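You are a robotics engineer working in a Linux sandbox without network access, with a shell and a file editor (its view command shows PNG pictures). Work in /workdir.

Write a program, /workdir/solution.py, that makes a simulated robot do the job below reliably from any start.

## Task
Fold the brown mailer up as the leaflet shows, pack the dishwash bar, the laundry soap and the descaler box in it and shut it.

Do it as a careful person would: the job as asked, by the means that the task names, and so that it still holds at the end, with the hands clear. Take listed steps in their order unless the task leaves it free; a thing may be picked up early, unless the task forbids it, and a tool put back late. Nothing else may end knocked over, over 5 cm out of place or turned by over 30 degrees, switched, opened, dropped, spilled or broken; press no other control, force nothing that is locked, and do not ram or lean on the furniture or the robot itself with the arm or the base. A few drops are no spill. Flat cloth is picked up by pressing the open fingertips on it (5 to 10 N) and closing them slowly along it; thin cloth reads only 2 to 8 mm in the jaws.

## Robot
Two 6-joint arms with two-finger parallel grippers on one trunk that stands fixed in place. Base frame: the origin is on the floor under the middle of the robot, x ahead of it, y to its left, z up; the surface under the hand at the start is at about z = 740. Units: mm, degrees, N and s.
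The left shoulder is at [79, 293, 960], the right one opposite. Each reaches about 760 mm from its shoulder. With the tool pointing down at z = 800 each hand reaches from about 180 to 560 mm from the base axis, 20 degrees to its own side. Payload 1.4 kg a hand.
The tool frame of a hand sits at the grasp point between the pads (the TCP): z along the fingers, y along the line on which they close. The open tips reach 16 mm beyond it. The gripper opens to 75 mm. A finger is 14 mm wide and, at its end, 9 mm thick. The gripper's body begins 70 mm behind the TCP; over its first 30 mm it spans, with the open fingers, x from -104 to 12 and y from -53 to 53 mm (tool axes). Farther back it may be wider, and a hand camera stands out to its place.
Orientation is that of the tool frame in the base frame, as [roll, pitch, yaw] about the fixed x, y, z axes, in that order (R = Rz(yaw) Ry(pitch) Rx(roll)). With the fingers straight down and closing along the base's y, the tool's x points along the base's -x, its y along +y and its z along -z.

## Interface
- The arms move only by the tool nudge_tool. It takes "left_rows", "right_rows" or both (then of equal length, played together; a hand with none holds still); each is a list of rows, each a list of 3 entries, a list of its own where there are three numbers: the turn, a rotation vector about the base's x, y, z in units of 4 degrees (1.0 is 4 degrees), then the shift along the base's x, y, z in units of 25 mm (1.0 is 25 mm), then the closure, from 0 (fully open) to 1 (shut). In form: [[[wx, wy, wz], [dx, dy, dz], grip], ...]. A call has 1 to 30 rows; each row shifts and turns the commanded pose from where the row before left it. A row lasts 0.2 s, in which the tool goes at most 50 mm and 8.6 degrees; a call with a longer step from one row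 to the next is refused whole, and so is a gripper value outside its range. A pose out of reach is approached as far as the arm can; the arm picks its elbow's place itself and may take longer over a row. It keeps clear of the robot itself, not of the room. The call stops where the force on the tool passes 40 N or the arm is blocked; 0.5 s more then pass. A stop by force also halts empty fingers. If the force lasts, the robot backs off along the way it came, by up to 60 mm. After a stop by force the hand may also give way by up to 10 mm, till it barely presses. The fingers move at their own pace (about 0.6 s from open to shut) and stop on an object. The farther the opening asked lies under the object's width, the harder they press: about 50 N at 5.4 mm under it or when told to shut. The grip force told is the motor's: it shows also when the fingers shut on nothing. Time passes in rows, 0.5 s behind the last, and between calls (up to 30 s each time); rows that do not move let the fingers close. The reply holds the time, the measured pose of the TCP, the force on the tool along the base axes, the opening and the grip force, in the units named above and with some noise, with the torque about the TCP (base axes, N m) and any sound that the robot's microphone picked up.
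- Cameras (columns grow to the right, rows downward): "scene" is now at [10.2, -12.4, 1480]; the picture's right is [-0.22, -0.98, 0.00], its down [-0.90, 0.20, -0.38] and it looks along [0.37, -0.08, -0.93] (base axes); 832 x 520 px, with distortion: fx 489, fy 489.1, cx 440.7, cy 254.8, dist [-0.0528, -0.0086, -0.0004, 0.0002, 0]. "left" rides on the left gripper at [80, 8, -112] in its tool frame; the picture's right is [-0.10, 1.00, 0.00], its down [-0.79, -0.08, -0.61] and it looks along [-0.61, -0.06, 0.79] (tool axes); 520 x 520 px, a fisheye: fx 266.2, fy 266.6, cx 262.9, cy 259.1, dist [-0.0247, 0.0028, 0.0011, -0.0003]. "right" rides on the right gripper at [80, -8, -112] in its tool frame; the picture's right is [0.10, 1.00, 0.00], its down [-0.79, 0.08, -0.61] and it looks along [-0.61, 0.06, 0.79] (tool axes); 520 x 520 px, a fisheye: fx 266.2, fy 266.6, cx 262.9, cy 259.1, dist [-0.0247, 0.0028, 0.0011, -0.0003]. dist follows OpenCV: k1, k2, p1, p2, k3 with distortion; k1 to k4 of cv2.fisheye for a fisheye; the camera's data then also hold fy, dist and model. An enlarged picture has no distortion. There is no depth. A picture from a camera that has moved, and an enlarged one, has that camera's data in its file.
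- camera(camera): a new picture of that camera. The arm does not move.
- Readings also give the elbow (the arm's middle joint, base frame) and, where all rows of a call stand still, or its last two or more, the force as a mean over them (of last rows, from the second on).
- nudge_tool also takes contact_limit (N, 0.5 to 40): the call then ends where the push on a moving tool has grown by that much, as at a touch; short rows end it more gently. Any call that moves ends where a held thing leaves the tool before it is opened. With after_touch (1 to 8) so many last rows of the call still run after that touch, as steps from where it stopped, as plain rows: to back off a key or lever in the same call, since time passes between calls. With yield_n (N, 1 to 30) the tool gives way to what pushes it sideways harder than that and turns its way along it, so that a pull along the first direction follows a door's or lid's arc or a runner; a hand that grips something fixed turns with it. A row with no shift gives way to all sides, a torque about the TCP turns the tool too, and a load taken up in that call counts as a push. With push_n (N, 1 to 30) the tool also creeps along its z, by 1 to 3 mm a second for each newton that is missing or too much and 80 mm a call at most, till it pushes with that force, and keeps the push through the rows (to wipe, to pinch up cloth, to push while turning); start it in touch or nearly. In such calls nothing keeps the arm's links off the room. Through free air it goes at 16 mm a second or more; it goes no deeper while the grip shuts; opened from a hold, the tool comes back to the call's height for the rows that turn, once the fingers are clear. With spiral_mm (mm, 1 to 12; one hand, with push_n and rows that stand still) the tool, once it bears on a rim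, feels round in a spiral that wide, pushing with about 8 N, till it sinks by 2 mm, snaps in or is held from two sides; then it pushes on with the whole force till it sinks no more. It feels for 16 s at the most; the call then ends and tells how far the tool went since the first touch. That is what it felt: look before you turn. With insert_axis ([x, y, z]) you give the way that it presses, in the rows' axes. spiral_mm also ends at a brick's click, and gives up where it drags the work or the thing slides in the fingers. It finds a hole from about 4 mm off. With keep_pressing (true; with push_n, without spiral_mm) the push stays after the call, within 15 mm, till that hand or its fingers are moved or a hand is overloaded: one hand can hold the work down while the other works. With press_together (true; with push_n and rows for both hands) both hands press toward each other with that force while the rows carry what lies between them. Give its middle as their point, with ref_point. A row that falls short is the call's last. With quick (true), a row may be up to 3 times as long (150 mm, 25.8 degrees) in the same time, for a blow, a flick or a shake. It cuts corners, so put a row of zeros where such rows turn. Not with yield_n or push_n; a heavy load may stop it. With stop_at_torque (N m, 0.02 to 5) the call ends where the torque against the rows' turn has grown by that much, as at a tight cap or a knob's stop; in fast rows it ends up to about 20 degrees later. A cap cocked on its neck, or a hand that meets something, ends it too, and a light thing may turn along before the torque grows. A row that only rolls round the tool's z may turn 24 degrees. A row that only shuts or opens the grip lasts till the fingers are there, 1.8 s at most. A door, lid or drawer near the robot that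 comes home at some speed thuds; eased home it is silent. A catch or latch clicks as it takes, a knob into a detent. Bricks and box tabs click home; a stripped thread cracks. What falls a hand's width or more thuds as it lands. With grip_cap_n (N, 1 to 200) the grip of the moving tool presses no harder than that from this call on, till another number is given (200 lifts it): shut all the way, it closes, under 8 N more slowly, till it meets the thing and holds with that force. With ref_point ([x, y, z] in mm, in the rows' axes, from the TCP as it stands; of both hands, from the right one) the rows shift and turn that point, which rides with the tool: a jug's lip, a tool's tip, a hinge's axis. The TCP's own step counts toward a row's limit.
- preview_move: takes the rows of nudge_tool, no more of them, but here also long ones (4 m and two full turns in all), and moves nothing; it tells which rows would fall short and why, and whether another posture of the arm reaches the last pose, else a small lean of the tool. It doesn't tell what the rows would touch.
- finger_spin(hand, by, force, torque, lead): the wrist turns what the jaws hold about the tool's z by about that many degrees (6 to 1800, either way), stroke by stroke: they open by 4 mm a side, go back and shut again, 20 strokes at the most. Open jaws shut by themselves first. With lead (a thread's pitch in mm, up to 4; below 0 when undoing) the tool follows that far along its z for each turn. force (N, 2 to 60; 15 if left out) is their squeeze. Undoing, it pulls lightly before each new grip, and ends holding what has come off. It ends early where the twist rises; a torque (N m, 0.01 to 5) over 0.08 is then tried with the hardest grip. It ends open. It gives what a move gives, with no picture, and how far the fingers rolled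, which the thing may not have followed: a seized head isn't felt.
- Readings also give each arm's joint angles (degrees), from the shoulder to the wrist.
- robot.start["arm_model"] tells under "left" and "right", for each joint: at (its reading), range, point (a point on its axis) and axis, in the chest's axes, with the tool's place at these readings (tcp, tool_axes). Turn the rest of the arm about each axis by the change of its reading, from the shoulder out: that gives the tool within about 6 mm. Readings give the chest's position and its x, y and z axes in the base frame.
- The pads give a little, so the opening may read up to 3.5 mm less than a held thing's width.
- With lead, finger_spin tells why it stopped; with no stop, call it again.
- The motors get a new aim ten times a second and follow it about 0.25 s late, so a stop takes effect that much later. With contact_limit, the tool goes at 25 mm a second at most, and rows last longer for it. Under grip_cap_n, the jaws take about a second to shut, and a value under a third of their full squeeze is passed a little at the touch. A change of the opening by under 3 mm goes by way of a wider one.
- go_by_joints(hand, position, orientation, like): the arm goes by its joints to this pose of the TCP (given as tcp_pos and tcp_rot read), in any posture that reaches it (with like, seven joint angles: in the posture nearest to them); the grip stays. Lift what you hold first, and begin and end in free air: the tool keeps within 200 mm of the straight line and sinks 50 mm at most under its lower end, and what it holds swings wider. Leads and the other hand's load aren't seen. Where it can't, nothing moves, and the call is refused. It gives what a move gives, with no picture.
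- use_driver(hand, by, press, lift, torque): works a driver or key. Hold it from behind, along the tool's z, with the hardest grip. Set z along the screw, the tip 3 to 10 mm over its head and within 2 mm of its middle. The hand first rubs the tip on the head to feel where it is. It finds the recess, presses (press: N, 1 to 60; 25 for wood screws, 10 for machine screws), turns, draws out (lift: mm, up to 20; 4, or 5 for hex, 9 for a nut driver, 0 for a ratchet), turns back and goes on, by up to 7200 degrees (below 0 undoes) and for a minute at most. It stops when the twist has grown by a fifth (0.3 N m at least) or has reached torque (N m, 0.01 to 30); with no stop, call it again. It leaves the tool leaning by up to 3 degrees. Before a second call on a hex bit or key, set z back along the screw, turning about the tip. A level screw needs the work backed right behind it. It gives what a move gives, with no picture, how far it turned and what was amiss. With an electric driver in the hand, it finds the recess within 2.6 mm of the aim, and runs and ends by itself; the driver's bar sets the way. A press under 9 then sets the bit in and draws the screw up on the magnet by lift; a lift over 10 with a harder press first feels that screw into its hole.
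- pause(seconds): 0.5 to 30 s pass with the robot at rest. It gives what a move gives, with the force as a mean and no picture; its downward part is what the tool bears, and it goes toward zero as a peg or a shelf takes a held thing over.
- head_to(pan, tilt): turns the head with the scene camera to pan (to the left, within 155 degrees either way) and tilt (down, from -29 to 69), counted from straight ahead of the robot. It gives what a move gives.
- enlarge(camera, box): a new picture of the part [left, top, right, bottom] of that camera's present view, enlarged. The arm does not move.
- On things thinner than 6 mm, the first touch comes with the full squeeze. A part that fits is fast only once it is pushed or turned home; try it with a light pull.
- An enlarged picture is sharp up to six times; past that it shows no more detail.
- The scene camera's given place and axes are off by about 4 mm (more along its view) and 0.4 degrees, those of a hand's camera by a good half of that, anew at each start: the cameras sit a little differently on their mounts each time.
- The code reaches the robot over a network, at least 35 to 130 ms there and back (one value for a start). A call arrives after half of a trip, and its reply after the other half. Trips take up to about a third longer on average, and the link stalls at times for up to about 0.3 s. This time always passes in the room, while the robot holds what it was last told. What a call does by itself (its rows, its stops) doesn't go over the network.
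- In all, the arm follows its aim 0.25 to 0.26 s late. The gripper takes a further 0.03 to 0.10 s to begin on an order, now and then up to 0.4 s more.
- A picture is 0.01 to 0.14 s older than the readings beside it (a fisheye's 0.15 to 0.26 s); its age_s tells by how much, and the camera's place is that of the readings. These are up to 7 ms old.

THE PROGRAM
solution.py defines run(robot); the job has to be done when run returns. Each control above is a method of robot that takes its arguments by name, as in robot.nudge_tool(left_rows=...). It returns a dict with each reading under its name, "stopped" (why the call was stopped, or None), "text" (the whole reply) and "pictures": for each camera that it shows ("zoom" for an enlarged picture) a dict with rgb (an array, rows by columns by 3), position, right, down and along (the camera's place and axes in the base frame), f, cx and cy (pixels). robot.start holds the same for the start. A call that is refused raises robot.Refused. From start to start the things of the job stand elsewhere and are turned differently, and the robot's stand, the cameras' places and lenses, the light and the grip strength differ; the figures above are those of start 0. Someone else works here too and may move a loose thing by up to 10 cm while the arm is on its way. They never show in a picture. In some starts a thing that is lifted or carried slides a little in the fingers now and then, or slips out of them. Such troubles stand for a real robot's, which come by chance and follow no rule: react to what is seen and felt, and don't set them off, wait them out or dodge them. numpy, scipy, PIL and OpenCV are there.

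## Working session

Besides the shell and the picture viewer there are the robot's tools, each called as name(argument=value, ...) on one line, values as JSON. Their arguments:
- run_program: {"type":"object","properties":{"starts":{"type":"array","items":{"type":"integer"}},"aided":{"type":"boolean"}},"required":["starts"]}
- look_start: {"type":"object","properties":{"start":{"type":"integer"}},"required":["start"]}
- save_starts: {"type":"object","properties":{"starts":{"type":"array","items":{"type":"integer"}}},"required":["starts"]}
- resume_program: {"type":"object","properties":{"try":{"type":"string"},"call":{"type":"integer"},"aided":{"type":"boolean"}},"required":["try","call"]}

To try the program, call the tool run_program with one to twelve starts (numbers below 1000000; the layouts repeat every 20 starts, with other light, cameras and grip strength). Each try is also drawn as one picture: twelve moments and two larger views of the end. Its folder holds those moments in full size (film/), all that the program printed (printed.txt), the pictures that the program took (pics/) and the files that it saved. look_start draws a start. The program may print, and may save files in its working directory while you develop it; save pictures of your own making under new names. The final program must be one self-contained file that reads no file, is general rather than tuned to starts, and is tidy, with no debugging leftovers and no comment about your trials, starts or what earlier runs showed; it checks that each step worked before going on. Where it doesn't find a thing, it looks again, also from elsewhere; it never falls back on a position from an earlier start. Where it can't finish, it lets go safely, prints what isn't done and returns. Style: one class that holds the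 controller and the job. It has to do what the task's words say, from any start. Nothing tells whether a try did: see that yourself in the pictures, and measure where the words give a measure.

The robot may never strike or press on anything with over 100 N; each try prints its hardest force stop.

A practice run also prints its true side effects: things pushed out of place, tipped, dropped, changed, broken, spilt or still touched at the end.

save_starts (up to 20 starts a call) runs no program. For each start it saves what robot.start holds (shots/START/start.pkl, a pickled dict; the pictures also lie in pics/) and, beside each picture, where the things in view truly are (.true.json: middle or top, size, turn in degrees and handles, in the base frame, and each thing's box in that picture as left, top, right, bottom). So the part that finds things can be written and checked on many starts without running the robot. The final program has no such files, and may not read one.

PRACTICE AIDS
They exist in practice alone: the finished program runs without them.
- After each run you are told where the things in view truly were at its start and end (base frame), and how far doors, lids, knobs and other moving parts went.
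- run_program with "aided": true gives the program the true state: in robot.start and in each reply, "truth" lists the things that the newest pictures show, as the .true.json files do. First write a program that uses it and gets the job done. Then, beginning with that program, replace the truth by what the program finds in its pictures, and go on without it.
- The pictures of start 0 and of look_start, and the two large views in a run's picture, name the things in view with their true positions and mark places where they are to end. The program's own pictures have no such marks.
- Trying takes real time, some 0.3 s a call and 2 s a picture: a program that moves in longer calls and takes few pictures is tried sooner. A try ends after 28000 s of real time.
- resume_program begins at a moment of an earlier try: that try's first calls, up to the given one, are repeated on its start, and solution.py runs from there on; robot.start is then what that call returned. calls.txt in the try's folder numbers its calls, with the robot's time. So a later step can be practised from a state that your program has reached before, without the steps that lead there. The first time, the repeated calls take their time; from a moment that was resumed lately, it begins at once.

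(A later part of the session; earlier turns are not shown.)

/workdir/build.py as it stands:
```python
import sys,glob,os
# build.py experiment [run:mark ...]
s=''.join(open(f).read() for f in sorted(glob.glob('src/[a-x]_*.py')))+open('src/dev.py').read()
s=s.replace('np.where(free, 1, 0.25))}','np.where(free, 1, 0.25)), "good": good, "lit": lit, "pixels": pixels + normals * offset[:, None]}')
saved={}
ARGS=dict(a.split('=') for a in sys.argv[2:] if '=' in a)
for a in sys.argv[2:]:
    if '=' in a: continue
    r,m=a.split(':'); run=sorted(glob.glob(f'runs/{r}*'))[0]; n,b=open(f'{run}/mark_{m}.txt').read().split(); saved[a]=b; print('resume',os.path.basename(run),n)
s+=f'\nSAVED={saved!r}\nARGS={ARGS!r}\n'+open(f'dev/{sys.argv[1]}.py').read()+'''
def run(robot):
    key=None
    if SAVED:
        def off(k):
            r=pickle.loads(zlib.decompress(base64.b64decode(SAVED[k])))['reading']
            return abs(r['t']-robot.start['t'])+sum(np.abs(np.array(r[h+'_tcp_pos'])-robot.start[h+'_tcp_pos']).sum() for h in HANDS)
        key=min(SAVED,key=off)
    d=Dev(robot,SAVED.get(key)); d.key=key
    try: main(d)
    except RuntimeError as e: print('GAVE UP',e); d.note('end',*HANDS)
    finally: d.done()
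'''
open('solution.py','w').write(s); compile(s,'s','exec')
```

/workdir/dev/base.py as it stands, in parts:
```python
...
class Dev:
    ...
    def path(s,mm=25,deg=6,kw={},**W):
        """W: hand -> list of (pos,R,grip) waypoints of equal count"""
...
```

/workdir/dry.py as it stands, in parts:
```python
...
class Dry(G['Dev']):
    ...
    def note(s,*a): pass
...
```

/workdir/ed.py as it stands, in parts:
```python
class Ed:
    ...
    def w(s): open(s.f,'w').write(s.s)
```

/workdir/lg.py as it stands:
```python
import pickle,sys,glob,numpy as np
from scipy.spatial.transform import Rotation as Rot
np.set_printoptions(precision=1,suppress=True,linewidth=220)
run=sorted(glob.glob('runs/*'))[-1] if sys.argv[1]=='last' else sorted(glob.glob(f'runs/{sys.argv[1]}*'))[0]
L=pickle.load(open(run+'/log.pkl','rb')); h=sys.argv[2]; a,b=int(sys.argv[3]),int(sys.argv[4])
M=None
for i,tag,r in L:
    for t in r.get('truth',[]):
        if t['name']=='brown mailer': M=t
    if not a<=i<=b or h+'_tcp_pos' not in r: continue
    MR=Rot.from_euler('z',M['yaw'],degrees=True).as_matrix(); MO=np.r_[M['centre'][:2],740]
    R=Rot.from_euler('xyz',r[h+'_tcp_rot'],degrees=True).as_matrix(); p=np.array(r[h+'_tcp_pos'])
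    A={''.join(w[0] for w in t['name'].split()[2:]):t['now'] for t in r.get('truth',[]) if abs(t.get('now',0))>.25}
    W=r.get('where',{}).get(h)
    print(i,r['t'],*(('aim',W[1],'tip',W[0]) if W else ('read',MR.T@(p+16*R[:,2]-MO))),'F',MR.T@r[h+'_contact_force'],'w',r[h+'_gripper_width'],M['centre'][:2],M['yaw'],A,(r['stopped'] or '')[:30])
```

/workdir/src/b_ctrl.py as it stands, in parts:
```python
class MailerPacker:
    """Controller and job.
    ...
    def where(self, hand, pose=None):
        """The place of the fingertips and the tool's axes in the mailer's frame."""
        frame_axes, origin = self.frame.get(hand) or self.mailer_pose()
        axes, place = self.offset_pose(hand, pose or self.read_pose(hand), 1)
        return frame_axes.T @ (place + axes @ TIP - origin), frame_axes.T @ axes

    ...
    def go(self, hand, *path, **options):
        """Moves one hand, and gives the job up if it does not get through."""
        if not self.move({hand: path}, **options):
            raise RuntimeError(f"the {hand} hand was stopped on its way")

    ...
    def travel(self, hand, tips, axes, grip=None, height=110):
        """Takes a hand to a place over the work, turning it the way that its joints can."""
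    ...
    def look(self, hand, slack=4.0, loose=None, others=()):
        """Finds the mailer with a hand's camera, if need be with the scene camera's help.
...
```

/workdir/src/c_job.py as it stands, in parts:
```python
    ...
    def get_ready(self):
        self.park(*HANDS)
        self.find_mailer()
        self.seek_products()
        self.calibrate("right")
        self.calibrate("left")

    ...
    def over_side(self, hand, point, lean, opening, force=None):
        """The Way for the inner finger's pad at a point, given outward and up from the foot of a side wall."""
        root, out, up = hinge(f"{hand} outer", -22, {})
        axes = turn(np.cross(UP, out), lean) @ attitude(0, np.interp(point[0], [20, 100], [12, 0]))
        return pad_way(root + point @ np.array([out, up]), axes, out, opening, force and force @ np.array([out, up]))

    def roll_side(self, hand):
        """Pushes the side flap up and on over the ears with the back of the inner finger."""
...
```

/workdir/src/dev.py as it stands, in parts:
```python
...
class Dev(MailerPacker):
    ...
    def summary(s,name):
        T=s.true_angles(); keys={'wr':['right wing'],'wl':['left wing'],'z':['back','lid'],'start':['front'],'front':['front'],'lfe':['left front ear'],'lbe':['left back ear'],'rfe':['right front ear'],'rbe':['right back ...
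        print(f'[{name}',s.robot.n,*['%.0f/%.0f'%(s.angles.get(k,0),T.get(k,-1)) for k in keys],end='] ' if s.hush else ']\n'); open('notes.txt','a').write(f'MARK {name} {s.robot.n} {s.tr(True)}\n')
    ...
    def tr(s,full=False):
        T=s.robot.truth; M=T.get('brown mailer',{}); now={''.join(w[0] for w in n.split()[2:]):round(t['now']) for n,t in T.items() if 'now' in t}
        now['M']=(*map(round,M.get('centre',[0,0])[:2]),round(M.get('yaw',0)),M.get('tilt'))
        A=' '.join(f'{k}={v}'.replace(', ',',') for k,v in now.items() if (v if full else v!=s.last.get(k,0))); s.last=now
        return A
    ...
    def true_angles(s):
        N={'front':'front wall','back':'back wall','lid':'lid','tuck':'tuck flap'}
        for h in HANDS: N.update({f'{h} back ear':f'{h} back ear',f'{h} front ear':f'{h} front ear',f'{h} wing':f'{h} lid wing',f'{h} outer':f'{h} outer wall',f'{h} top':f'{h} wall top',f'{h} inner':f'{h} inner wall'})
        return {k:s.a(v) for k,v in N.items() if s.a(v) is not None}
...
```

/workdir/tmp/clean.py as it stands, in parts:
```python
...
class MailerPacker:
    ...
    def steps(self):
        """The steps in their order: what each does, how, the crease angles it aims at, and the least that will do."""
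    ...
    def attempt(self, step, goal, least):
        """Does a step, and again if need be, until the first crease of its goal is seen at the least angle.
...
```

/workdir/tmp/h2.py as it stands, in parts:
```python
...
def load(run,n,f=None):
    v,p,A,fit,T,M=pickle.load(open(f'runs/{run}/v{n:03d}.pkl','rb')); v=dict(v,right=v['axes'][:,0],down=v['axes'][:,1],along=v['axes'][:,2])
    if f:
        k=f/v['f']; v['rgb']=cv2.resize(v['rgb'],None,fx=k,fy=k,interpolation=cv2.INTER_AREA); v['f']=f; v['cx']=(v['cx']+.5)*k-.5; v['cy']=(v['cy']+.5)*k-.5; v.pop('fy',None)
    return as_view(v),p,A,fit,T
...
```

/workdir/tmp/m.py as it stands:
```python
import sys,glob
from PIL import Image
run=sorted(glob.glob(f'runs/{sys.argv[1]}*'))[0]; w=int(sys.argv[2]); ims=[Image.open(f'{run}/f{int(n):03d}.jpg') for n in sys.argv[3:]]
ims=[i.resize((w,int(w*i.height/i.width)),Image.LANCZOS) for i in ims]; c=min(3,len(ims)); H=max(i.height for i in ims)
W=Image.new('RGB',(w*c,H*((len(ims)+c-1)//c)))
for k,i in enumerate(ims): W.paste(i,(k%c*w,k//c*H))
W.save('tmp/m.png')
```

```bash
cd /workdir && python3 lg.py 130_start61 right 322 348 | cut -c1-260; python3 tmp/m.py 130_start61 640 337 346 371; python3 - <<'E'
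import pickle,glob,re,numpy as np
for f in sorted(glob.glob('runs/*/log.pkl')):
    if int(f[5:8])<100: continue
    L=pickle.load(open(f,'rb'))
    try: K=[(l.split()[1],int(l.split()[2])) for l in open(f[:-7]+'notes.txt') if l.startswith('MARK')]
    except: continue
    N=open(f[:-7]+'notes.txt').read()
    for i,k,r in L:
        s=r.get('stopped') or ''
        if 'limit' in s and re.search(rf'^{i} !',N,re.M):
            h=re.search(r'\((\w+) hand',s)[1]; print(f[5:16],i,next((t for t,m in K if i<=m),'end'),s[11:75],r[h+'_contact_force'],r[h+'_gripper_width'])
E
```

```text
322 492.1 aim [ 83.1 -18.7  32.3] tip [ 85.3 -22.3  33.1] F [ 2.2 -2.5  3.3] w 24.2 [356.0, -131.0] -104.0 {'riw': 60.3, 'row': 89.0, 'rwt': 98.1, 'lbe': 94.5, 'rfe': 89.6, 'rbe': 89.5, 'lfe': 87.4, 'low': 0.7, 'lwt': 0.3, 'bw': 88.2, 'fw': 86.4} 
323 494.0 aim [ 80.5 -17.3  17.1] tip [ 82.7 -19.2  18.5] F [0.6 0.5 6.3] w 26.6 [356.0, -131.0] -104.0 {'riw': 63.4, 'row': 89.1, 'lbe': 94.6, 'rfe': 89.5, 'rwt': 97.7, 'rbe': 89.5, 'lfe': 87.4, 'low': 0.7, 'lwt': 0.3, 'bw': 88.3, 'fw': 86.4} 
324 495.2 aim [ 96.8 -12.6  18.2] tip [ 96.8 -12.6  18.2] F [-2.7 -1.3  7.3] w 9.5 [358.0, -137.0] -101.0 {'row': 89.8, 'riw': 108.9, 'lbe': 91.8, 'rfe': 89.6, 'rwt': 69.7, 'rbe': 89.6, 'lfe': 87.3, 'low': 0.7, 'lwt': 0.3, 'bw': 88.6, 'llw': 93.3} stopped in r
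325 496.0 aim [ 96.8 -12.6  18.2] tip [ 97.1 -12.6  18.3] F [-2.7  0.6  5.9] w 9.5 [358.0, -137.0] -101.0 {'row': 89.8, 'riw': 109.0, 'lbe': 91.8, 'rfe': 89.6, 'rwt': 69.6, 'rbe': 89.6, 'lfe': 87.3, 'low': 0.7, 'lwt': 0.3, 'bw': 88.6, 'llw': 93.3} 
326 497.7 aim [ 96.8 -12.6  18.2] tip [ 97.4 -12.6  18.3] F [ 0.8 -0.7  6.3] w 8.5 [357.0, -137.0] -101.0 {'row': 90.0, 'riw': 110.0, 'lbe': 91.5, 'rfe': 89.6, 'rwt': 70.1, 'rbe': 89.6, 'low': 0.4, 'lfe': 87.3, 'lwt': 0.3, 'bw': 88.6} 
327 498.9 aim [ 96.8 -12.6  18.2] tip [ 97.3 -12.6  18.3] F [ 1.4 -0.9  7.1] w 8.4 [357.0, -137.0] -101.0 {'row': 90.0, 'riw': 110.0, 'rfe': 89.6, 'rwt': 70.1, 'rbe': 89.6, 'lfe': 87.3, 'lbe': 91.5, 'low': 0.4, 'lwt': 0.3, 'fw': 86.4, 'bw': 88.5} 
328 500.7 aim [ 97.3 -12.6  18.3] tip [ 92.6 -13.4  17.9] F [-0.1 -0.7  0. ] w 30.3 [356.0, -138.0] -101.0 {'riw': 109.4, 'row': 89.9, 'rfe': 89.6, 'rwt': 69.4, 'rbe': 89.6, 'lfe': 87.3, 'lbe': 91.5, 'fw': 86.4, 'lwt': 0.3, 'bw': 88.5} 
329 501.9 aim [ 98.9 -26.8  76.5] tip [ 92.2 -29.1  74. ] F [ 0.2 -0.2 -2.1] w 30.3 [356.0, -138.0] -101.0 {'rwt': 69.4, 'rfe': 89.6, 'riw': 109.4, 'row': 89.9, 'lfe': 87.3, 'rbe': 89.6, 'lbe': 91.5, 'fw': 86.4, 'lwt': 0.3, 'llw': 93.3} 
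330 502.9 aim [ 98.9 -26.8  76.5] tip [ 92.2 -28.9  74.2] F [ 0.4  0.2 -1.1] w 30.3 [356.0, -138.0] -101.0 {'rwt': 69.4, 'rfe': 89.6, 'riw': 109.4, 'row': 89.9, 'rbe': 89.6, 'fw': 86.4, 'lfe': 87.3, 'lbe': 91.5, 'llw': 93.3, 'bw': 88.5, 'rlw': 88.7} 
331 506.8 aim [ 98.9 -26.8  76.5] tip [ 92.1 -28.8  74.3] F [0.8 1.  0. ] w 30.3 [356.0, -138.0] -101.0 {'rwt': 69.4, 'rfe': 89.6, 'riw': 109.4, 'row': 89.9, 'rbe': 89.6, 'fw': 86.4, 'bw': 88.5, 'rlw': 88.7, 'l': -68.5, 'lfe': 87.3, 'lbe': 91.5} 
332 507.8 aim [ 92.1 -28.8 150. ] tip [ 86.3 -31.8 146.9] F [ 0.8 -0.3 -1.4] w 30.3 [356.0, -138.0] -101.0 {'rwt': 69.4, 'rfe': 89.6, 'riw': 109.4, 'row': 89.9, 'rbe': 89.6, 'rlw': 88.7, 'fw': 86.4, 'bw': 88.5, 'l': -68.5, 'lfe': 87.3} 
333 510.0 aim [350.3 -39.5 245.4] tip [347.7 -36.7 246.1] F [-1.5 -3.1 -1.5] w 30.3 [356.0, -138.0] -101.0 {'rwt': 69.4, 'rlw': 88.7, 'row': 89.9, 'rfe': 89.6} 
334 511.4 aim [350.3 -39.5 245.4] tip [348.  -36.5 246.3] F [ 0.7 -0.2  0.7] w 30.3 [356.0, -138.0] -101.0 {'rwt': 69.4, 'rlw': 88.7, 'row': 89.9, 'rfe': 89.6} 
335 512.8 aim [350.3 -39.5 245.4] tip [348.  -36.5 246.2] F [0.6 0.2 0.6] w 30.3 [356.0, -138.0] -101.0 {'rwt': 69.4, 'rlw': 88.7, 'row': 89.9, 'rfe': 89.6} 
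338 518.6 aim [353.7 -21.4 244.7] tip [351.4 -18.7 245.5] F [-0.9  0.3  0.5] w 30.3 [356.0, -138.0] -101.0 {'lbe': 91.5, 'llw': 93.3, 'lfe': 87.3, 'bw': 88.5, 'lwt': 0.3, 'l': -68.5, 'fw': 86.4, 'tf': -0.7, 'rwt': 69.4} 
340 520.0 aim [355.7 -22.9 244.7] tip [353.2 -20.1 245.5] F [-0.4 -0.4 -0.3] w 30.3 [356.0, -138.0] -101.0 {'lbe': 91.5, 'lfe': 87.3, 'lwt': 0.3, 'llw': 93.3, 'bw': 88.5, 'fw': 86.4, 'l': -68.5, 'riw': 109.4, 'rbe': 89.6} 
341 521.2 aim [355.7 -22.9 244.7] tip [353.2 -20.1 245.5] F [1.  0.8 0.1] w 30.3 [358.0, -135.0] -100.0 {'lbe': 93.9, 'lfe': 87.3, 'low': 0.5, 'lwt': 0.3, 'bw': 88.7, 'llw': 82.8, 'fw': 86.4, 'l': -69.0, 'riw': 109.4, 'rbe': 89.6} 
342 522.5 aim [355.7 -22.9 244.7] tip [353.2 -20.2 245.5] F [-0.2 -1.1 -0.3] w 30.3 [359.0, -135.0] -99.0 {'lbe': 92.8, 'low': 1.5, 'lfe': 87.3, 'lwt': 0.3, 'llw': 83.1, 'bw': 91.5, 'fw': 86.4, 'l': -64.3, 'riw': 90.6, 'rbe': 89.6} 
343 523.3 aim [355.7 -22.9 244.7] tip [353.2 -20.2 245.5] F [-0.6 -0.1  0.1] w 30.3 [359.0, -135.0] -99.0 {'lbe': 92.7, 'low': 0.8, 'lfe': 87.3, 'lwt': 0.3, 'llw': 82.9, 'bw': 87.7, 'fw': 86.4, 'l': -64.2, 'rbe': 89.3, 'rfe': 88.0} 
344 524.1 aim [355.7 -22.9 244.7] tip [353.2 -20.2 245.5] F [ 0.5 -0.3  0.4] w 30.3 [359.0, -135.0] -99.0 {'lbe': 92.8, 'low': 0.8, 'lfe': 87.3, 'lwt': 0.3, 'llw': 83.0, 'bw': 87.3, 'fw': 86.4, 'l': -64.2, 'rbe': 89.3, 'rfe': 88.0} 
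345 525.7 aim [274.4 -22.  121.8] tip [276.8 -24.3 123.2] F [ 0.6 -0.   0.6] w 75.2 [359.0, -135.0] -99.0 {'lbe': 92.9, 'low': 0.8, 'lfe': 87.3, 'lwt': 0.3, 'llw': 82.9, 'bw': 87.3, 'fw': 86.4, 'l': -64.2, 'rwt': 53.6, 'riw': 62.6} 
347 527.1 aim [270.4 -22.   41.8] tip [269.  -20.6  44.2] F [-0.7  0.3  1.4] w 75.2 [358.0, -135.0] -100.0 {'lbe': 92.9, 'low': 0.8, 'lfe': 87.3, 'lwt': 0.3, 'llw': 82.9, 'bw': 87.3, 'rwt': 53.6, 'fw': 86.4, 'l': -64.2, 'row': 51.3} 
348 531.2 aim [ 90.8 -23.4  72.5] tip [ 91.  -24.8  73.1] F [1.  0.2 1.2] w 65.1 [358.0, -135.0] -100.0 {'lbe': 93.1, 'riw': 62.6, 'rfe': 88.0, 'rwt': 53.8, 'low': 0.8, 'lfe': 87.3, 'row': 51.3, 'rbe': 89.2, 'llw': 82.7, 'bw': 87.3} 
113_start1/ 354 end row 2 (right hand): the force on the tool passed its limit at 42 [-0.7, -3.5, 14.4] 58.3
113_start1/ 374 end row 2 (right hand): the force on the tool passed its limit at 41 [-1.5, -3.4, 18.9] 48.8
113_start1/ 393 end row 2 (right hand): the force on the tool passed its limit at 44 [-0.9, -2.4, 14.8] 57.7
130_start61 324 end row 1 (right hand): the force on the tool passed its limit at 40 [-0.8, 2.9, 7.3] 9.5
```

View /workdir/tmp/m.png

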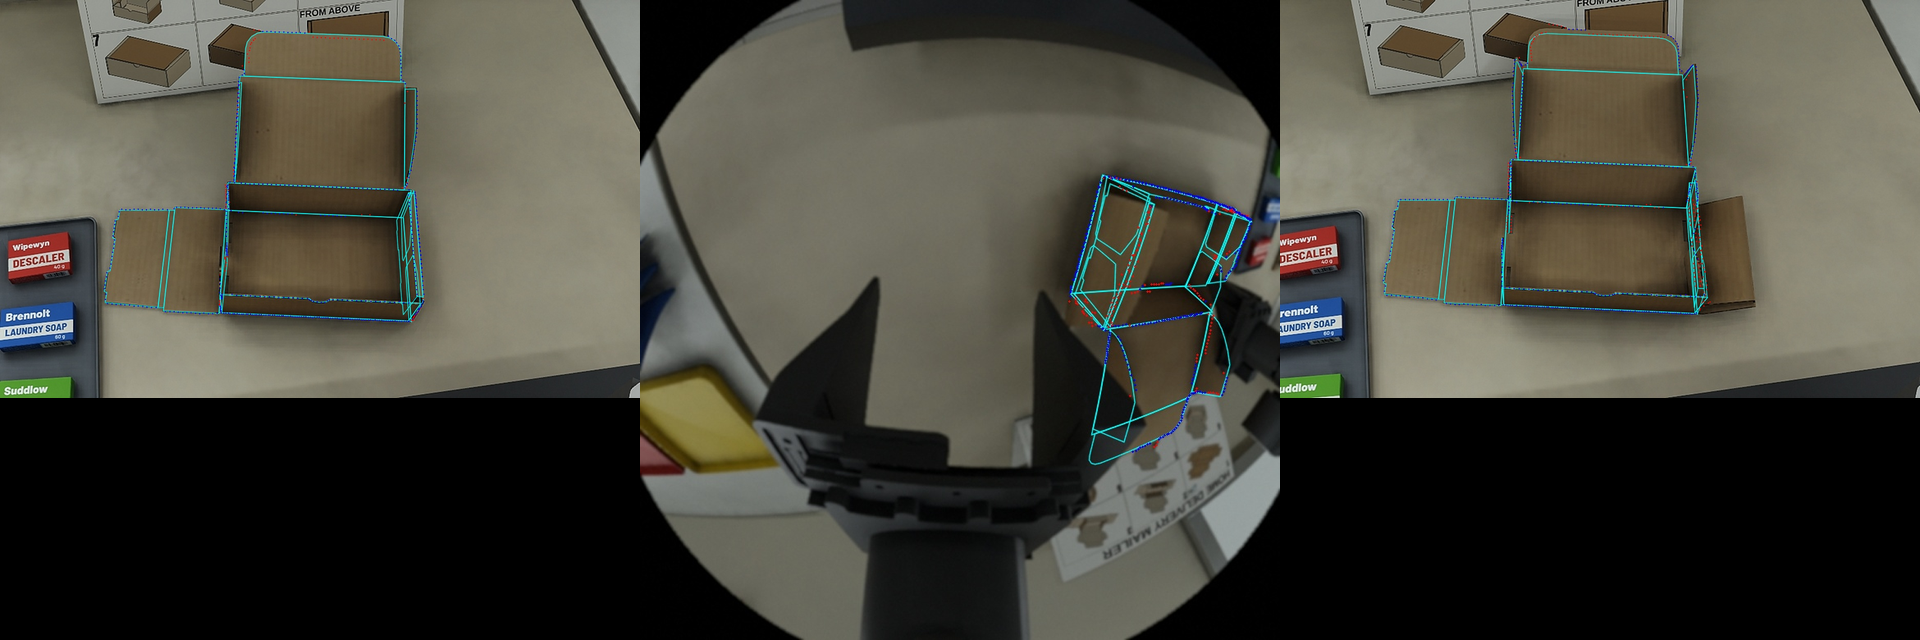

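```bash
cd /workdir && cat > tmp/e.py <<'E'
import sys; sys.path.insert(0,'.')
from ed import Ed
Ed('src/b_ctrl.py').r('''        The way is taken up again where the robot halts only because card has slid out of the jaws,
        or because of a slight jolt on the hand that holds the mailer down.''','''        The way is taken up again where the robot halts only because card has slid out of the jaws,
        or because of a slight jolt: on a hand that is on its way, only once.''').r('''                if not (halt and restarts and (halt[2] not in moving or halt[3] == "left the tool")):
                    return False
''','''                if not (halt and restarts):
                    return False
                restarts = restarts - 1 if halt[2] not in moving or halt[3] == "left the tool" else 0
''').r('min(step, 20), restarts - 1, moving','min(step, 20), restarts, moving').w()
Ed('src/c_job.py').r('''    def pinch_side(self, hand):''','''    def gather_side(self, hand):
        """Pushes a side flap that has sprung back, curled from a first roll, upright with the outer finger."""
        way = partial(self.over_side, hand)
        self.travel(hand, *way((0, 130), 28, 75)[:3], 130)
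        self.look(hand, slack=8)
        self.go(hand, way((0, 74), 30, 75), way((-25, 78), 28, 70, (-2, 0)), way((-50, 76), 22, 62, (-2, 0)), step=15); self.note('gathered', hand)

    def close_side(self, hand):
        """Brings a side flap over the ears and pinches it."""
        if self.angles[f"{hand} inner"] > 35:
            self.gather_side(hand)
        else:
            self.roll_side(hand)
        self.pinch_side(hand)

    def pinch_side(self, hand):''').r('''        self.roll_side("right")
        self.pinch_side("right")
''','''        self.close_side("right")
''').r('''        self.roll_side("left")
        self.pinch_side("left")
''','''        self.close_side("left")
''').w()
E
python3 tmp/e.py; python3 final.py tmp/clean.py
cat > dev/x4.py <<'E'
STEPS='wr wl z start front lfe lbe rfe rbe stood right second left packed lid tuck shut'.split()
LAST=ARGS.get('last','shut')
def pinch_side(s,hand):
    MailerPacker.pinch_side(s,hand)
    if hand not in s.broken:
        s.broken.add(hand)
        if s.rng.random()<.6: s.go(hand,(*s.where(hand),0.2)); s.go(hand,s.over_side(hand,(-30,80),20,75))
        raise RuntimeError('forced')
def close_side(s,hand):
    if hand in s.broken: T=s.true_angles(); print(' retry',s.robot.n,*['%.0f/%.0f'%(s.angles[f'{hand} {k}'],T[f'{hand} {k}']) for k in('outer','top','inner')],end=' ')
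    MailerPacker.close_side(s,hand)
Dev.pinch_side=pinch_side; Dev.close_side=close_side
def main(d):
    d.quiet=('look','touch'); d.hush=True; d.broken=set(); d.rng=np.random.default_rng(int(abs(sum(d.reading['left_tcp_pos']))*1000+d.reading['right_tcp_pos'][0]*10))
    d.get_ready()
    for tag,step in list(zip(STEPS,d.steps()))[:STEPS.index(LAST)+1]:
        d.tag=tag; d.attempt(*step[1:]); open('notes.txt','a').write(f'MARK {tag} {d.robot.n} {d.tr(True)}\n')
        if tag in('right','left','shut'): d.summary(tag)
E
cat > dev/x5.py <<'E'
STEPS='wr wl z start front lfe lbe rfe rbe stood right second left packed lid tuck shut'.split()
MailerPacker.roll_side=MailerPacker.gather_side
def main(d):
    d.quiet=('look','touch'); d.hush=True; d.get_ready()
    for tag,step in list(zip(STEPS,d.steps()))[:13]: d.tag=tag; d.attempt(*step[1:])
E
python3 build.py x5; (python3 dry.py 28 1 4 & python3 dry.py 28 13 19; wait); python3 build.py x4 last=left
```

```text
1818 lines; long: []
unused: ['__init__', 'run']
start 13
start 19
start 1
start 4
   DRY reach {'left': ('row', 8, array([ 386., -174.,  843.]), array([53., 69., 29., 65., 94., 68.]), np.float64(0.0))} ['get_ready917', 'calibrate903']
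```

run_program(starts=[61,64,65], aided=true)

```text
start 61: the program ran to its end; ended at 771 s after 512 calls; force stops 6, the hardest at 101 N; side effects: none; picture: runs/131_start61/film.png
truly, at the start (base frame, mm): brown mailer middle [221.0, -178.0, 741.0], turned -94.0 degrees; dishwash bar middle [232.0, 182.0, 752.0], turned -95.0 degrees; brown mailer inside top [225.0, -179.0, 743.0], turned -94.0 degrees; laundry soap middle [317.0, 180.0, 752.0], turned -91.0 degrees; descaler box middle [402.0, 177.0, 752.0], turned -88.0 degrees; picking tray middle [317.0, 180.0, 745.0], turned -91.0 degrees; brown mailer back wall middle [319.0, -185.0, 741.0], turned to -0.0 degrees (shut 90.0, open 0.0); brown mailer left inner wall middle [235.0, 30.0, 741.0], turned to 0.0 degrees (shut 90.0, open 0.0); brown mailer left back ear middle [326.0, -50.0, 741.0], turned to 0.0 degrees (shut 90.0, open 0.0); brown mailer left wall top middle [233.0, -4.0, 741.0], turned to 0.0 degrees (shut 90.0, open 0.0); brown mailer lid middle [415.0, -191.0, 741.0], turned to -0.0 degrees (shut 90.0, open 0.0); brown mailer left outer wall middle [230.0, -39.0, 741.0], turned to 0.0 degrees (shut 90.0, open 0.0); brown mailer left lid wing middle [425.0, -71.0, 741.0], turned to 0.0 degrees (shut 90.0, open 0.0); shelf divider middle [310.0, 397.0, 775.0], turned 0.0 degrees; shelf divider middle [260.0, 397.0, 775.0], turned 0.0 degrees; brown mailer right back ear middle [309.0, -319.0, 741.0], turned to 0.0 degrees (shut 90.0, open 0.0)
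truly, at the end (base frame, mm): brown mailer middle [334.0, -116.0, 741.0], turned -112.0 degrees; dishwash bar middle [236.0, 190.0, 752.0], turned -89.0 degrees; brown mailer inside top [338.0, -118.0, 743.0], turned -112.0 degrees; laundry soap middle [321.0, 195.0, 752.0], turned -86.0 degrees; descaler box middle [406.0, 200.0, 752.0], turned -83.0 degrees; shelf divider middle [260.0, 397.0, 775.0], turned 0.0 degrees; shelf divider middle [310.0, 397.0, 775.0], turned 0.0 degrees; bath cleaner card middle [196.0, 574.0, 778.0], turned -90.0 degrees; shelf divider middle [360.0, 397.0, 775.0], turned 0.0 degrees; shelf divider middle [410.0, 397.0, 775.0], turned 0.0 degrees; divider holder middle [360.0, 397.0, 750.0], turned -90.0 degrees; shelf divider middle [460.0, 397.0, 775.0], turned 0.0 degrees; brown mailer right wall top middle [270.0, -272.0, 765.0], turned to 61.3 degrees (shut 90.0, open 0.0); brown mailer right inner wall middle [280.0, -250.0, 786.0], turned to 65.0 degrees (shut 90.0, open 0.0); brown mailer right lid wing middle [441.0, -264.0, 824.0], turned to 92.2 degrees (shut 90.0, open 0.0); brown mailer right back ear middle [340.0, -231.0, 780.0], turned to 91.0 degrees (shut 90.0, open 0.0)
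truly, parts that move: brown mailer back wall turns from 90 (shut) to 0 (open) degrees: -0 at the start, -0.1 to 145.6 on the way, 69.7 at the end; brown mailer left inner wall turns from 90 (shut) to 0 (open) degrees: 0 at the start, 0 to 103.2 on the way, 29.5 at the end; brown mailer left back ear turns from 90 (shut) to 0 (open) degrees: 0 at the start, -21.3 to 151.8 on the way, 89.9 at the end; brown mailer left wall top turns from 90 (shut) to 0 (open) degrees: 0 at the start, -9 to 30.7 on the way, 2 at the end; brown mailer lid turns from 90 (shut) to 0 (open) degrees: -0 at the start, -122.8 to 0.1 on the way, -69.9 at the end; brown mailer left outer wall turns from 90 (shut) to 0 (open) degrees: 0 at the start, -1.6 to 92.2 on the way, 55 at the end; brown mailer left lid wing turns from 90 (shut) to 0 (open) degrees: 0 at the start, 0 to 172 on the way, 81.2 at the end; brown mailer right back ear turns from 90 (shut) to 0 (open) degrees: 0 at the start, -21.3 to 153.4 on the way, 91 at the end
(stop 156 slid) 
 355 right ! forced
 retry 374 91/90 83/70 95/62 ( 389 heard: click, click) [right 401 83/51 97/61] (stop 405 row 2 (right hand): the force on the to) 
 405 second ! the right hand was stopped on its way
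(stop 423 row 2 (right hand): the force on the to) (stop 459 row 3 (left hand): the force on the too) (stop 460 row 5 (left hand): the force on the too) 
 460 left ! the left hand was stopped on its way
(nofit 477 r) (stop 487 slid) (stop 495 row 1 (left hand): the force on the too) (stop 496 row 3 (left hand): the force on the too) 
 496 left ! the left hand was stopped on its way
(nofit 509 s) (nofit 511 s) GAVE UP the mailer is not seen as it should be

start 64: the program ran to its end; ended at 695 s after 459 calls; force stops 1, the hardest at 40 N; side effects: none; picture: runs/131_start64/film.png
truly, at the start (base frame, mm): brown mailer middle [285.0, -275.0, 741.0], turned -74.0 degrees; dishwash bar middle [292.0, 187.0, 752.0], turned -98.0 degrees; brown mailer inside top [288.0, -273.0, 743.0], turned -74.0 degrees; laundry soap middle [377.0, 180.0, 752.0], turned -95.0 degrees; descaler box middle [462.0, 173.0, 752.0], turned -91.0 degrees; shelf divider middle [260.0, 347.0, 775.0], turned 0.0 degrees; shelf divider middle [310.0, 347.0, 775.0], turned 0.0 degrees; shelf divider middle [360.0, 347.0, 775.0], turned 0.0 degrees; bath cleaner card middle [196.0, 524.0, 778.0], turned -90.0 degrees; shelf divider middle [410.0, 347.0, 775.0], turned 0.0 degrees; divider holder middle [360.0, 347.0, 750.0], turned -90.0 degrees; brown mailer left outer wall middle [246.0, -140.0, 741.0], turned to 0.0 degrees (shut 90.0, open 0.0); brown mailer left back ear middle [341.0, -118.0, 741.0], turned to 0.0 degrees (shut 90.0, open 0.0); brown mailer left wall top middle [237.0, -106.0, 741.0], turned to 0.0 degrees (shut 90.0, open 0.0); shelf divider middle [460.0, 347.0, 775.0], turned 0.0 degrees; brown mailer left inner wall middle [228.0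, -73.0, 741.0], turned to 0.0 degrees (shut 90.0, open 0.0)
truly, at the end (base frame, mm): brown mailer middle [363.0, -90.0, 741.0], turned -111.0 degrees; dishwash bar middle [292.0, 187.0, 752.0], turned -98.0 degrees; brown mailer inside top [367.0, -92.0, 743.0], turned -111.0 degrees; laundry soap middle [377.0, 180.0, 752.0], turned -95.0 degrees; descaler box middle [462.0, 173.0, 752.0], turned -91.0 degrees; bath cleaner card middle [196.0, 524.0, 778.0], turned -90.0 degrees; shelf divider middle [260.0, 347.0, 775.0], turned 0.0 degrees; shelf divider middle [310.0, 347.0, 775.0], turned 0.0 degrees; shelf divider middle [360.0, 347.0, 775.0], turned 0.0 degrees; shelf divider middle [410.0, 347.0, 775.0], turned 0.0 degrees; divider holder middle [360.0, 347.0, 750.0], turned -90.0 degrees; shelf divider middle [460.0, 347.0, 775.0], turned 0.0 degrees; brown mailer right lid wing middle [438.0, -224.0, 852.0], turned to 88.3 degrees (shut 90.0, open 0.0); card holder middle [195.0, 692.0, 750.0], turned -90.0 degrees; brown mailer right wall top middle [325.0, -189.0, 805.0], turned to 85.3 degrees (shut 90.0, open 0.0); brown mailer right outer wall middle [324.0, -192.0, 773.0], turned to 89.6 degrees (shut 90.0, open 0.0)
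truly, parts that move: brown mailer left outer wall turns from 90 (shut) to 0 (open) degrees: 0 at the start, 0 to 90.4 on the way, 89.6 at the end; brown mailer left back ear turns from 90 (shut) to 0 (open) degrees: 0 at the start, -23.1 to 155.5 on the way, 89.6 at the end; brown mailer left wall top turns from 90 (shut) to 0 (open) degrees: 0 at the start, 0 to 99 on the way, 79.8 at the end; brown mailer left inner wall turns from 90 (shut) to 0 (open) degrees: 0 at the start, 0 to 111.3 on the way, 99.4 at the end; brown mailer right front ear turns from 90 (shut) to 0 (open) degrees: -0 at the start, -25 to 155.5 on the way, 89.7 at the end; brown mailer right wall top turns from 90 (shut) to 0 (open) degrees: 0 at the start, -0.1 to 99.5 on the way, 85.3 at the end; brown mailer right inner wall turns from 90 (shut) to 0 (open) degrees: 0 at the start, -0.1 to 111.1 on the way, 94 at the end; brown mailer right outer wall turns from 90 (shut) to 0 (open) degrees: 0 at the start, 0 to 90.5 on the way, 89.6 at the end
(stop 178 row 15 (right hand): the force on the t) (stop 323 slid) 
 329 right ! forced
 retry 349 91/90 83/70 95/66 ( 364 heard: click, click) [right 374 83/86 97/94] (stop 410 slid) 
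 414 left ! forced
 retry 433 88/90 83/70 95/107 ( 453 heard: click, click) [left 459 83/80 97/99]

start 65: the program ran to its end; ended at 659 s after 454 calls; force stops 0; side effects: none; picture: runs/131_start65/film.png
truly, at the start (base frame, mm): brown mailer middle [302.0, -256.0, 741.0], turned -55.0 degrees; dishwash bar middle [449.0, 157.0, 752.0], turned 95.0 degrees; brown mailer inside top [305.0, -253.0, 743.0], turned -55.0 degrees; laundry soap middle [365.0, 145.0, 752.0], turned 98.0 degrees; descaler box middle [281.0, 133.0, 752.0], turned 102.0 degrees; brown mailer back wall middle [382.0, -200.0, 741.0], turned to -0.0 degrees (shut 90.0, open 0.0); brown mailer left back ear middle [304.0, -90.0, 741.0], turned to 0.0 degrees (shut 90.0, open 0.0); brown mailer lid middle [461.0, -145.0, 741.0], turned to 0.0 degrees (shut 90.0, open 0.0); brown mailer left outer wall middle [222.0, -141.0, 741.0], turned to 0.0 degrees (shut 90.0, open 0.0); picking tray middle [365.0, 145.0, 745.0], turned 98.0 degrees; brown mailer left inner wall middle [182.0, -84.0, 741.0], turned to 0.0 degrees (shut 90.0, open 0.0); brown mailer left lid wing middle [394.0, -45.0, 741.0], turned to 0.0 degrees (shut 90.0, open 0.0); brown mailer right back ear middle [458.0, -311.0, 741.0], turned to 0.0 degrees (shut 90.0, open 0.0); brown mailer left wall top middle [202.0, -112.0, 741.0], turned to 0.0 degrees (shut 90.0, open 0.0); brown mailer front wall middle [221.0, -311.0, 741.0], turned to 0.0 degrees (shut 90.0, open 0.0); brown mailer right outer wall middle [382.0, -371.0, 741.0], turned to 0.0 degrees (shut 90.0, open 0.0)
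truly, at the end (base frame, mm): brown mailer middle [348.0, -96.0, 741.0], turned -112.0 degrees; dishwash bar middle [449.0, 157.0, 752.0], turned 95.0 degrees; brown mailer inside top [351.0, -97.0, 743.0], turned -112.0 degrees; laundry soap middle [365.0, 145.0, 752.0], turned 98.0 degrees; descaler box middle [281.0, 133.0, 752.0], turned 102.0 degrees; bath cleaner card middle [196.0, 524.0, 778.0], turned -90.0 degrees; shelf divider middle [260.0, 347.0, 775.0], turned 0.0 degrees; shelf divider middle [310.0, 347.0, 775.0], turned 0.0 degrees; shelf divider middle [360.0, 347.0, 775.0], turned 0.0 degrees; shelf divider middle [410.0, 347.0, 775.0], turned 0.0 degrees; divider holder middle [360.0, 347.0, 750.0], turned -90.0 degrees; brown mailer right lid wing middle [426.0, -233.0, 848.0], turned to 88.4 degrees (shut 90.0, open 0.0); shelf divider middle [460.0, 347.0, 775.0], turned 0.0 degrees; card holder middle [195.0, 692.0, 750.0], turned -90.0 degrees; brown mailer right wall top middle [308.0, -193.0, 805.0], turned to 79.8 degrees (shut 90.0, open 0.0); brown mailer right back ear middle [343.0, -207.0, 773.0], turned to 89.6 degrees (shut 90.0, open 0.0)
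truly, parts that move: brown mailer back wall turns from 90 (shut) to 0 (open) degrees: -0 at the start, -0 to 144.9 on the way, 87.4 at the end; brown mailer left back ear turns from 90 (shut) to 0 (open) degrees: 0 at the start, -19.2 to 156 on the way, 89.6 at the end; brown mailer lid turns from 90 (shut) to 0 (open) degrees: 0 at the start, -121.7 to 0 on the way, -68.5 at the end; brown mailer left outer wall turns from 90 (shut) to 0 (open) degrees: 0 at the start, 0 to 90.5 on the way, 89.5 at the end; brown mailer left inner wall turns from 90 (shut) to 0 (open) degrees: 0 at the start, 0 to 111 on the way, 90.7 at the end; brown mailer left lid wing turns from 90 (shut) to 0 (open) degrees: 0 at the start, 0 to 172 on the way, 80.5 at the end; brown mailer right back ear turns from 90 (shut) to 0 (open) degrees: 0 at the start, -19.2 to 159.6 on the way, 89.6 at the end; brown mailer left wall top turns from 90 (shut) to 0 (open) degrees: 0 at the start, 0 to 98.7 on the way, 88.7 at the end
(stop 318 slid) 
 324 right ! forced
 retry 343 91/90 83/70 95/109 ( 358 heard: click, click) [right 368 83/80 97/99] 
 409 left ! forced
 retry 428 51/52 54/57 61/58 ( 448 heard: click, click) [left 454 83/89 97/91]
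```

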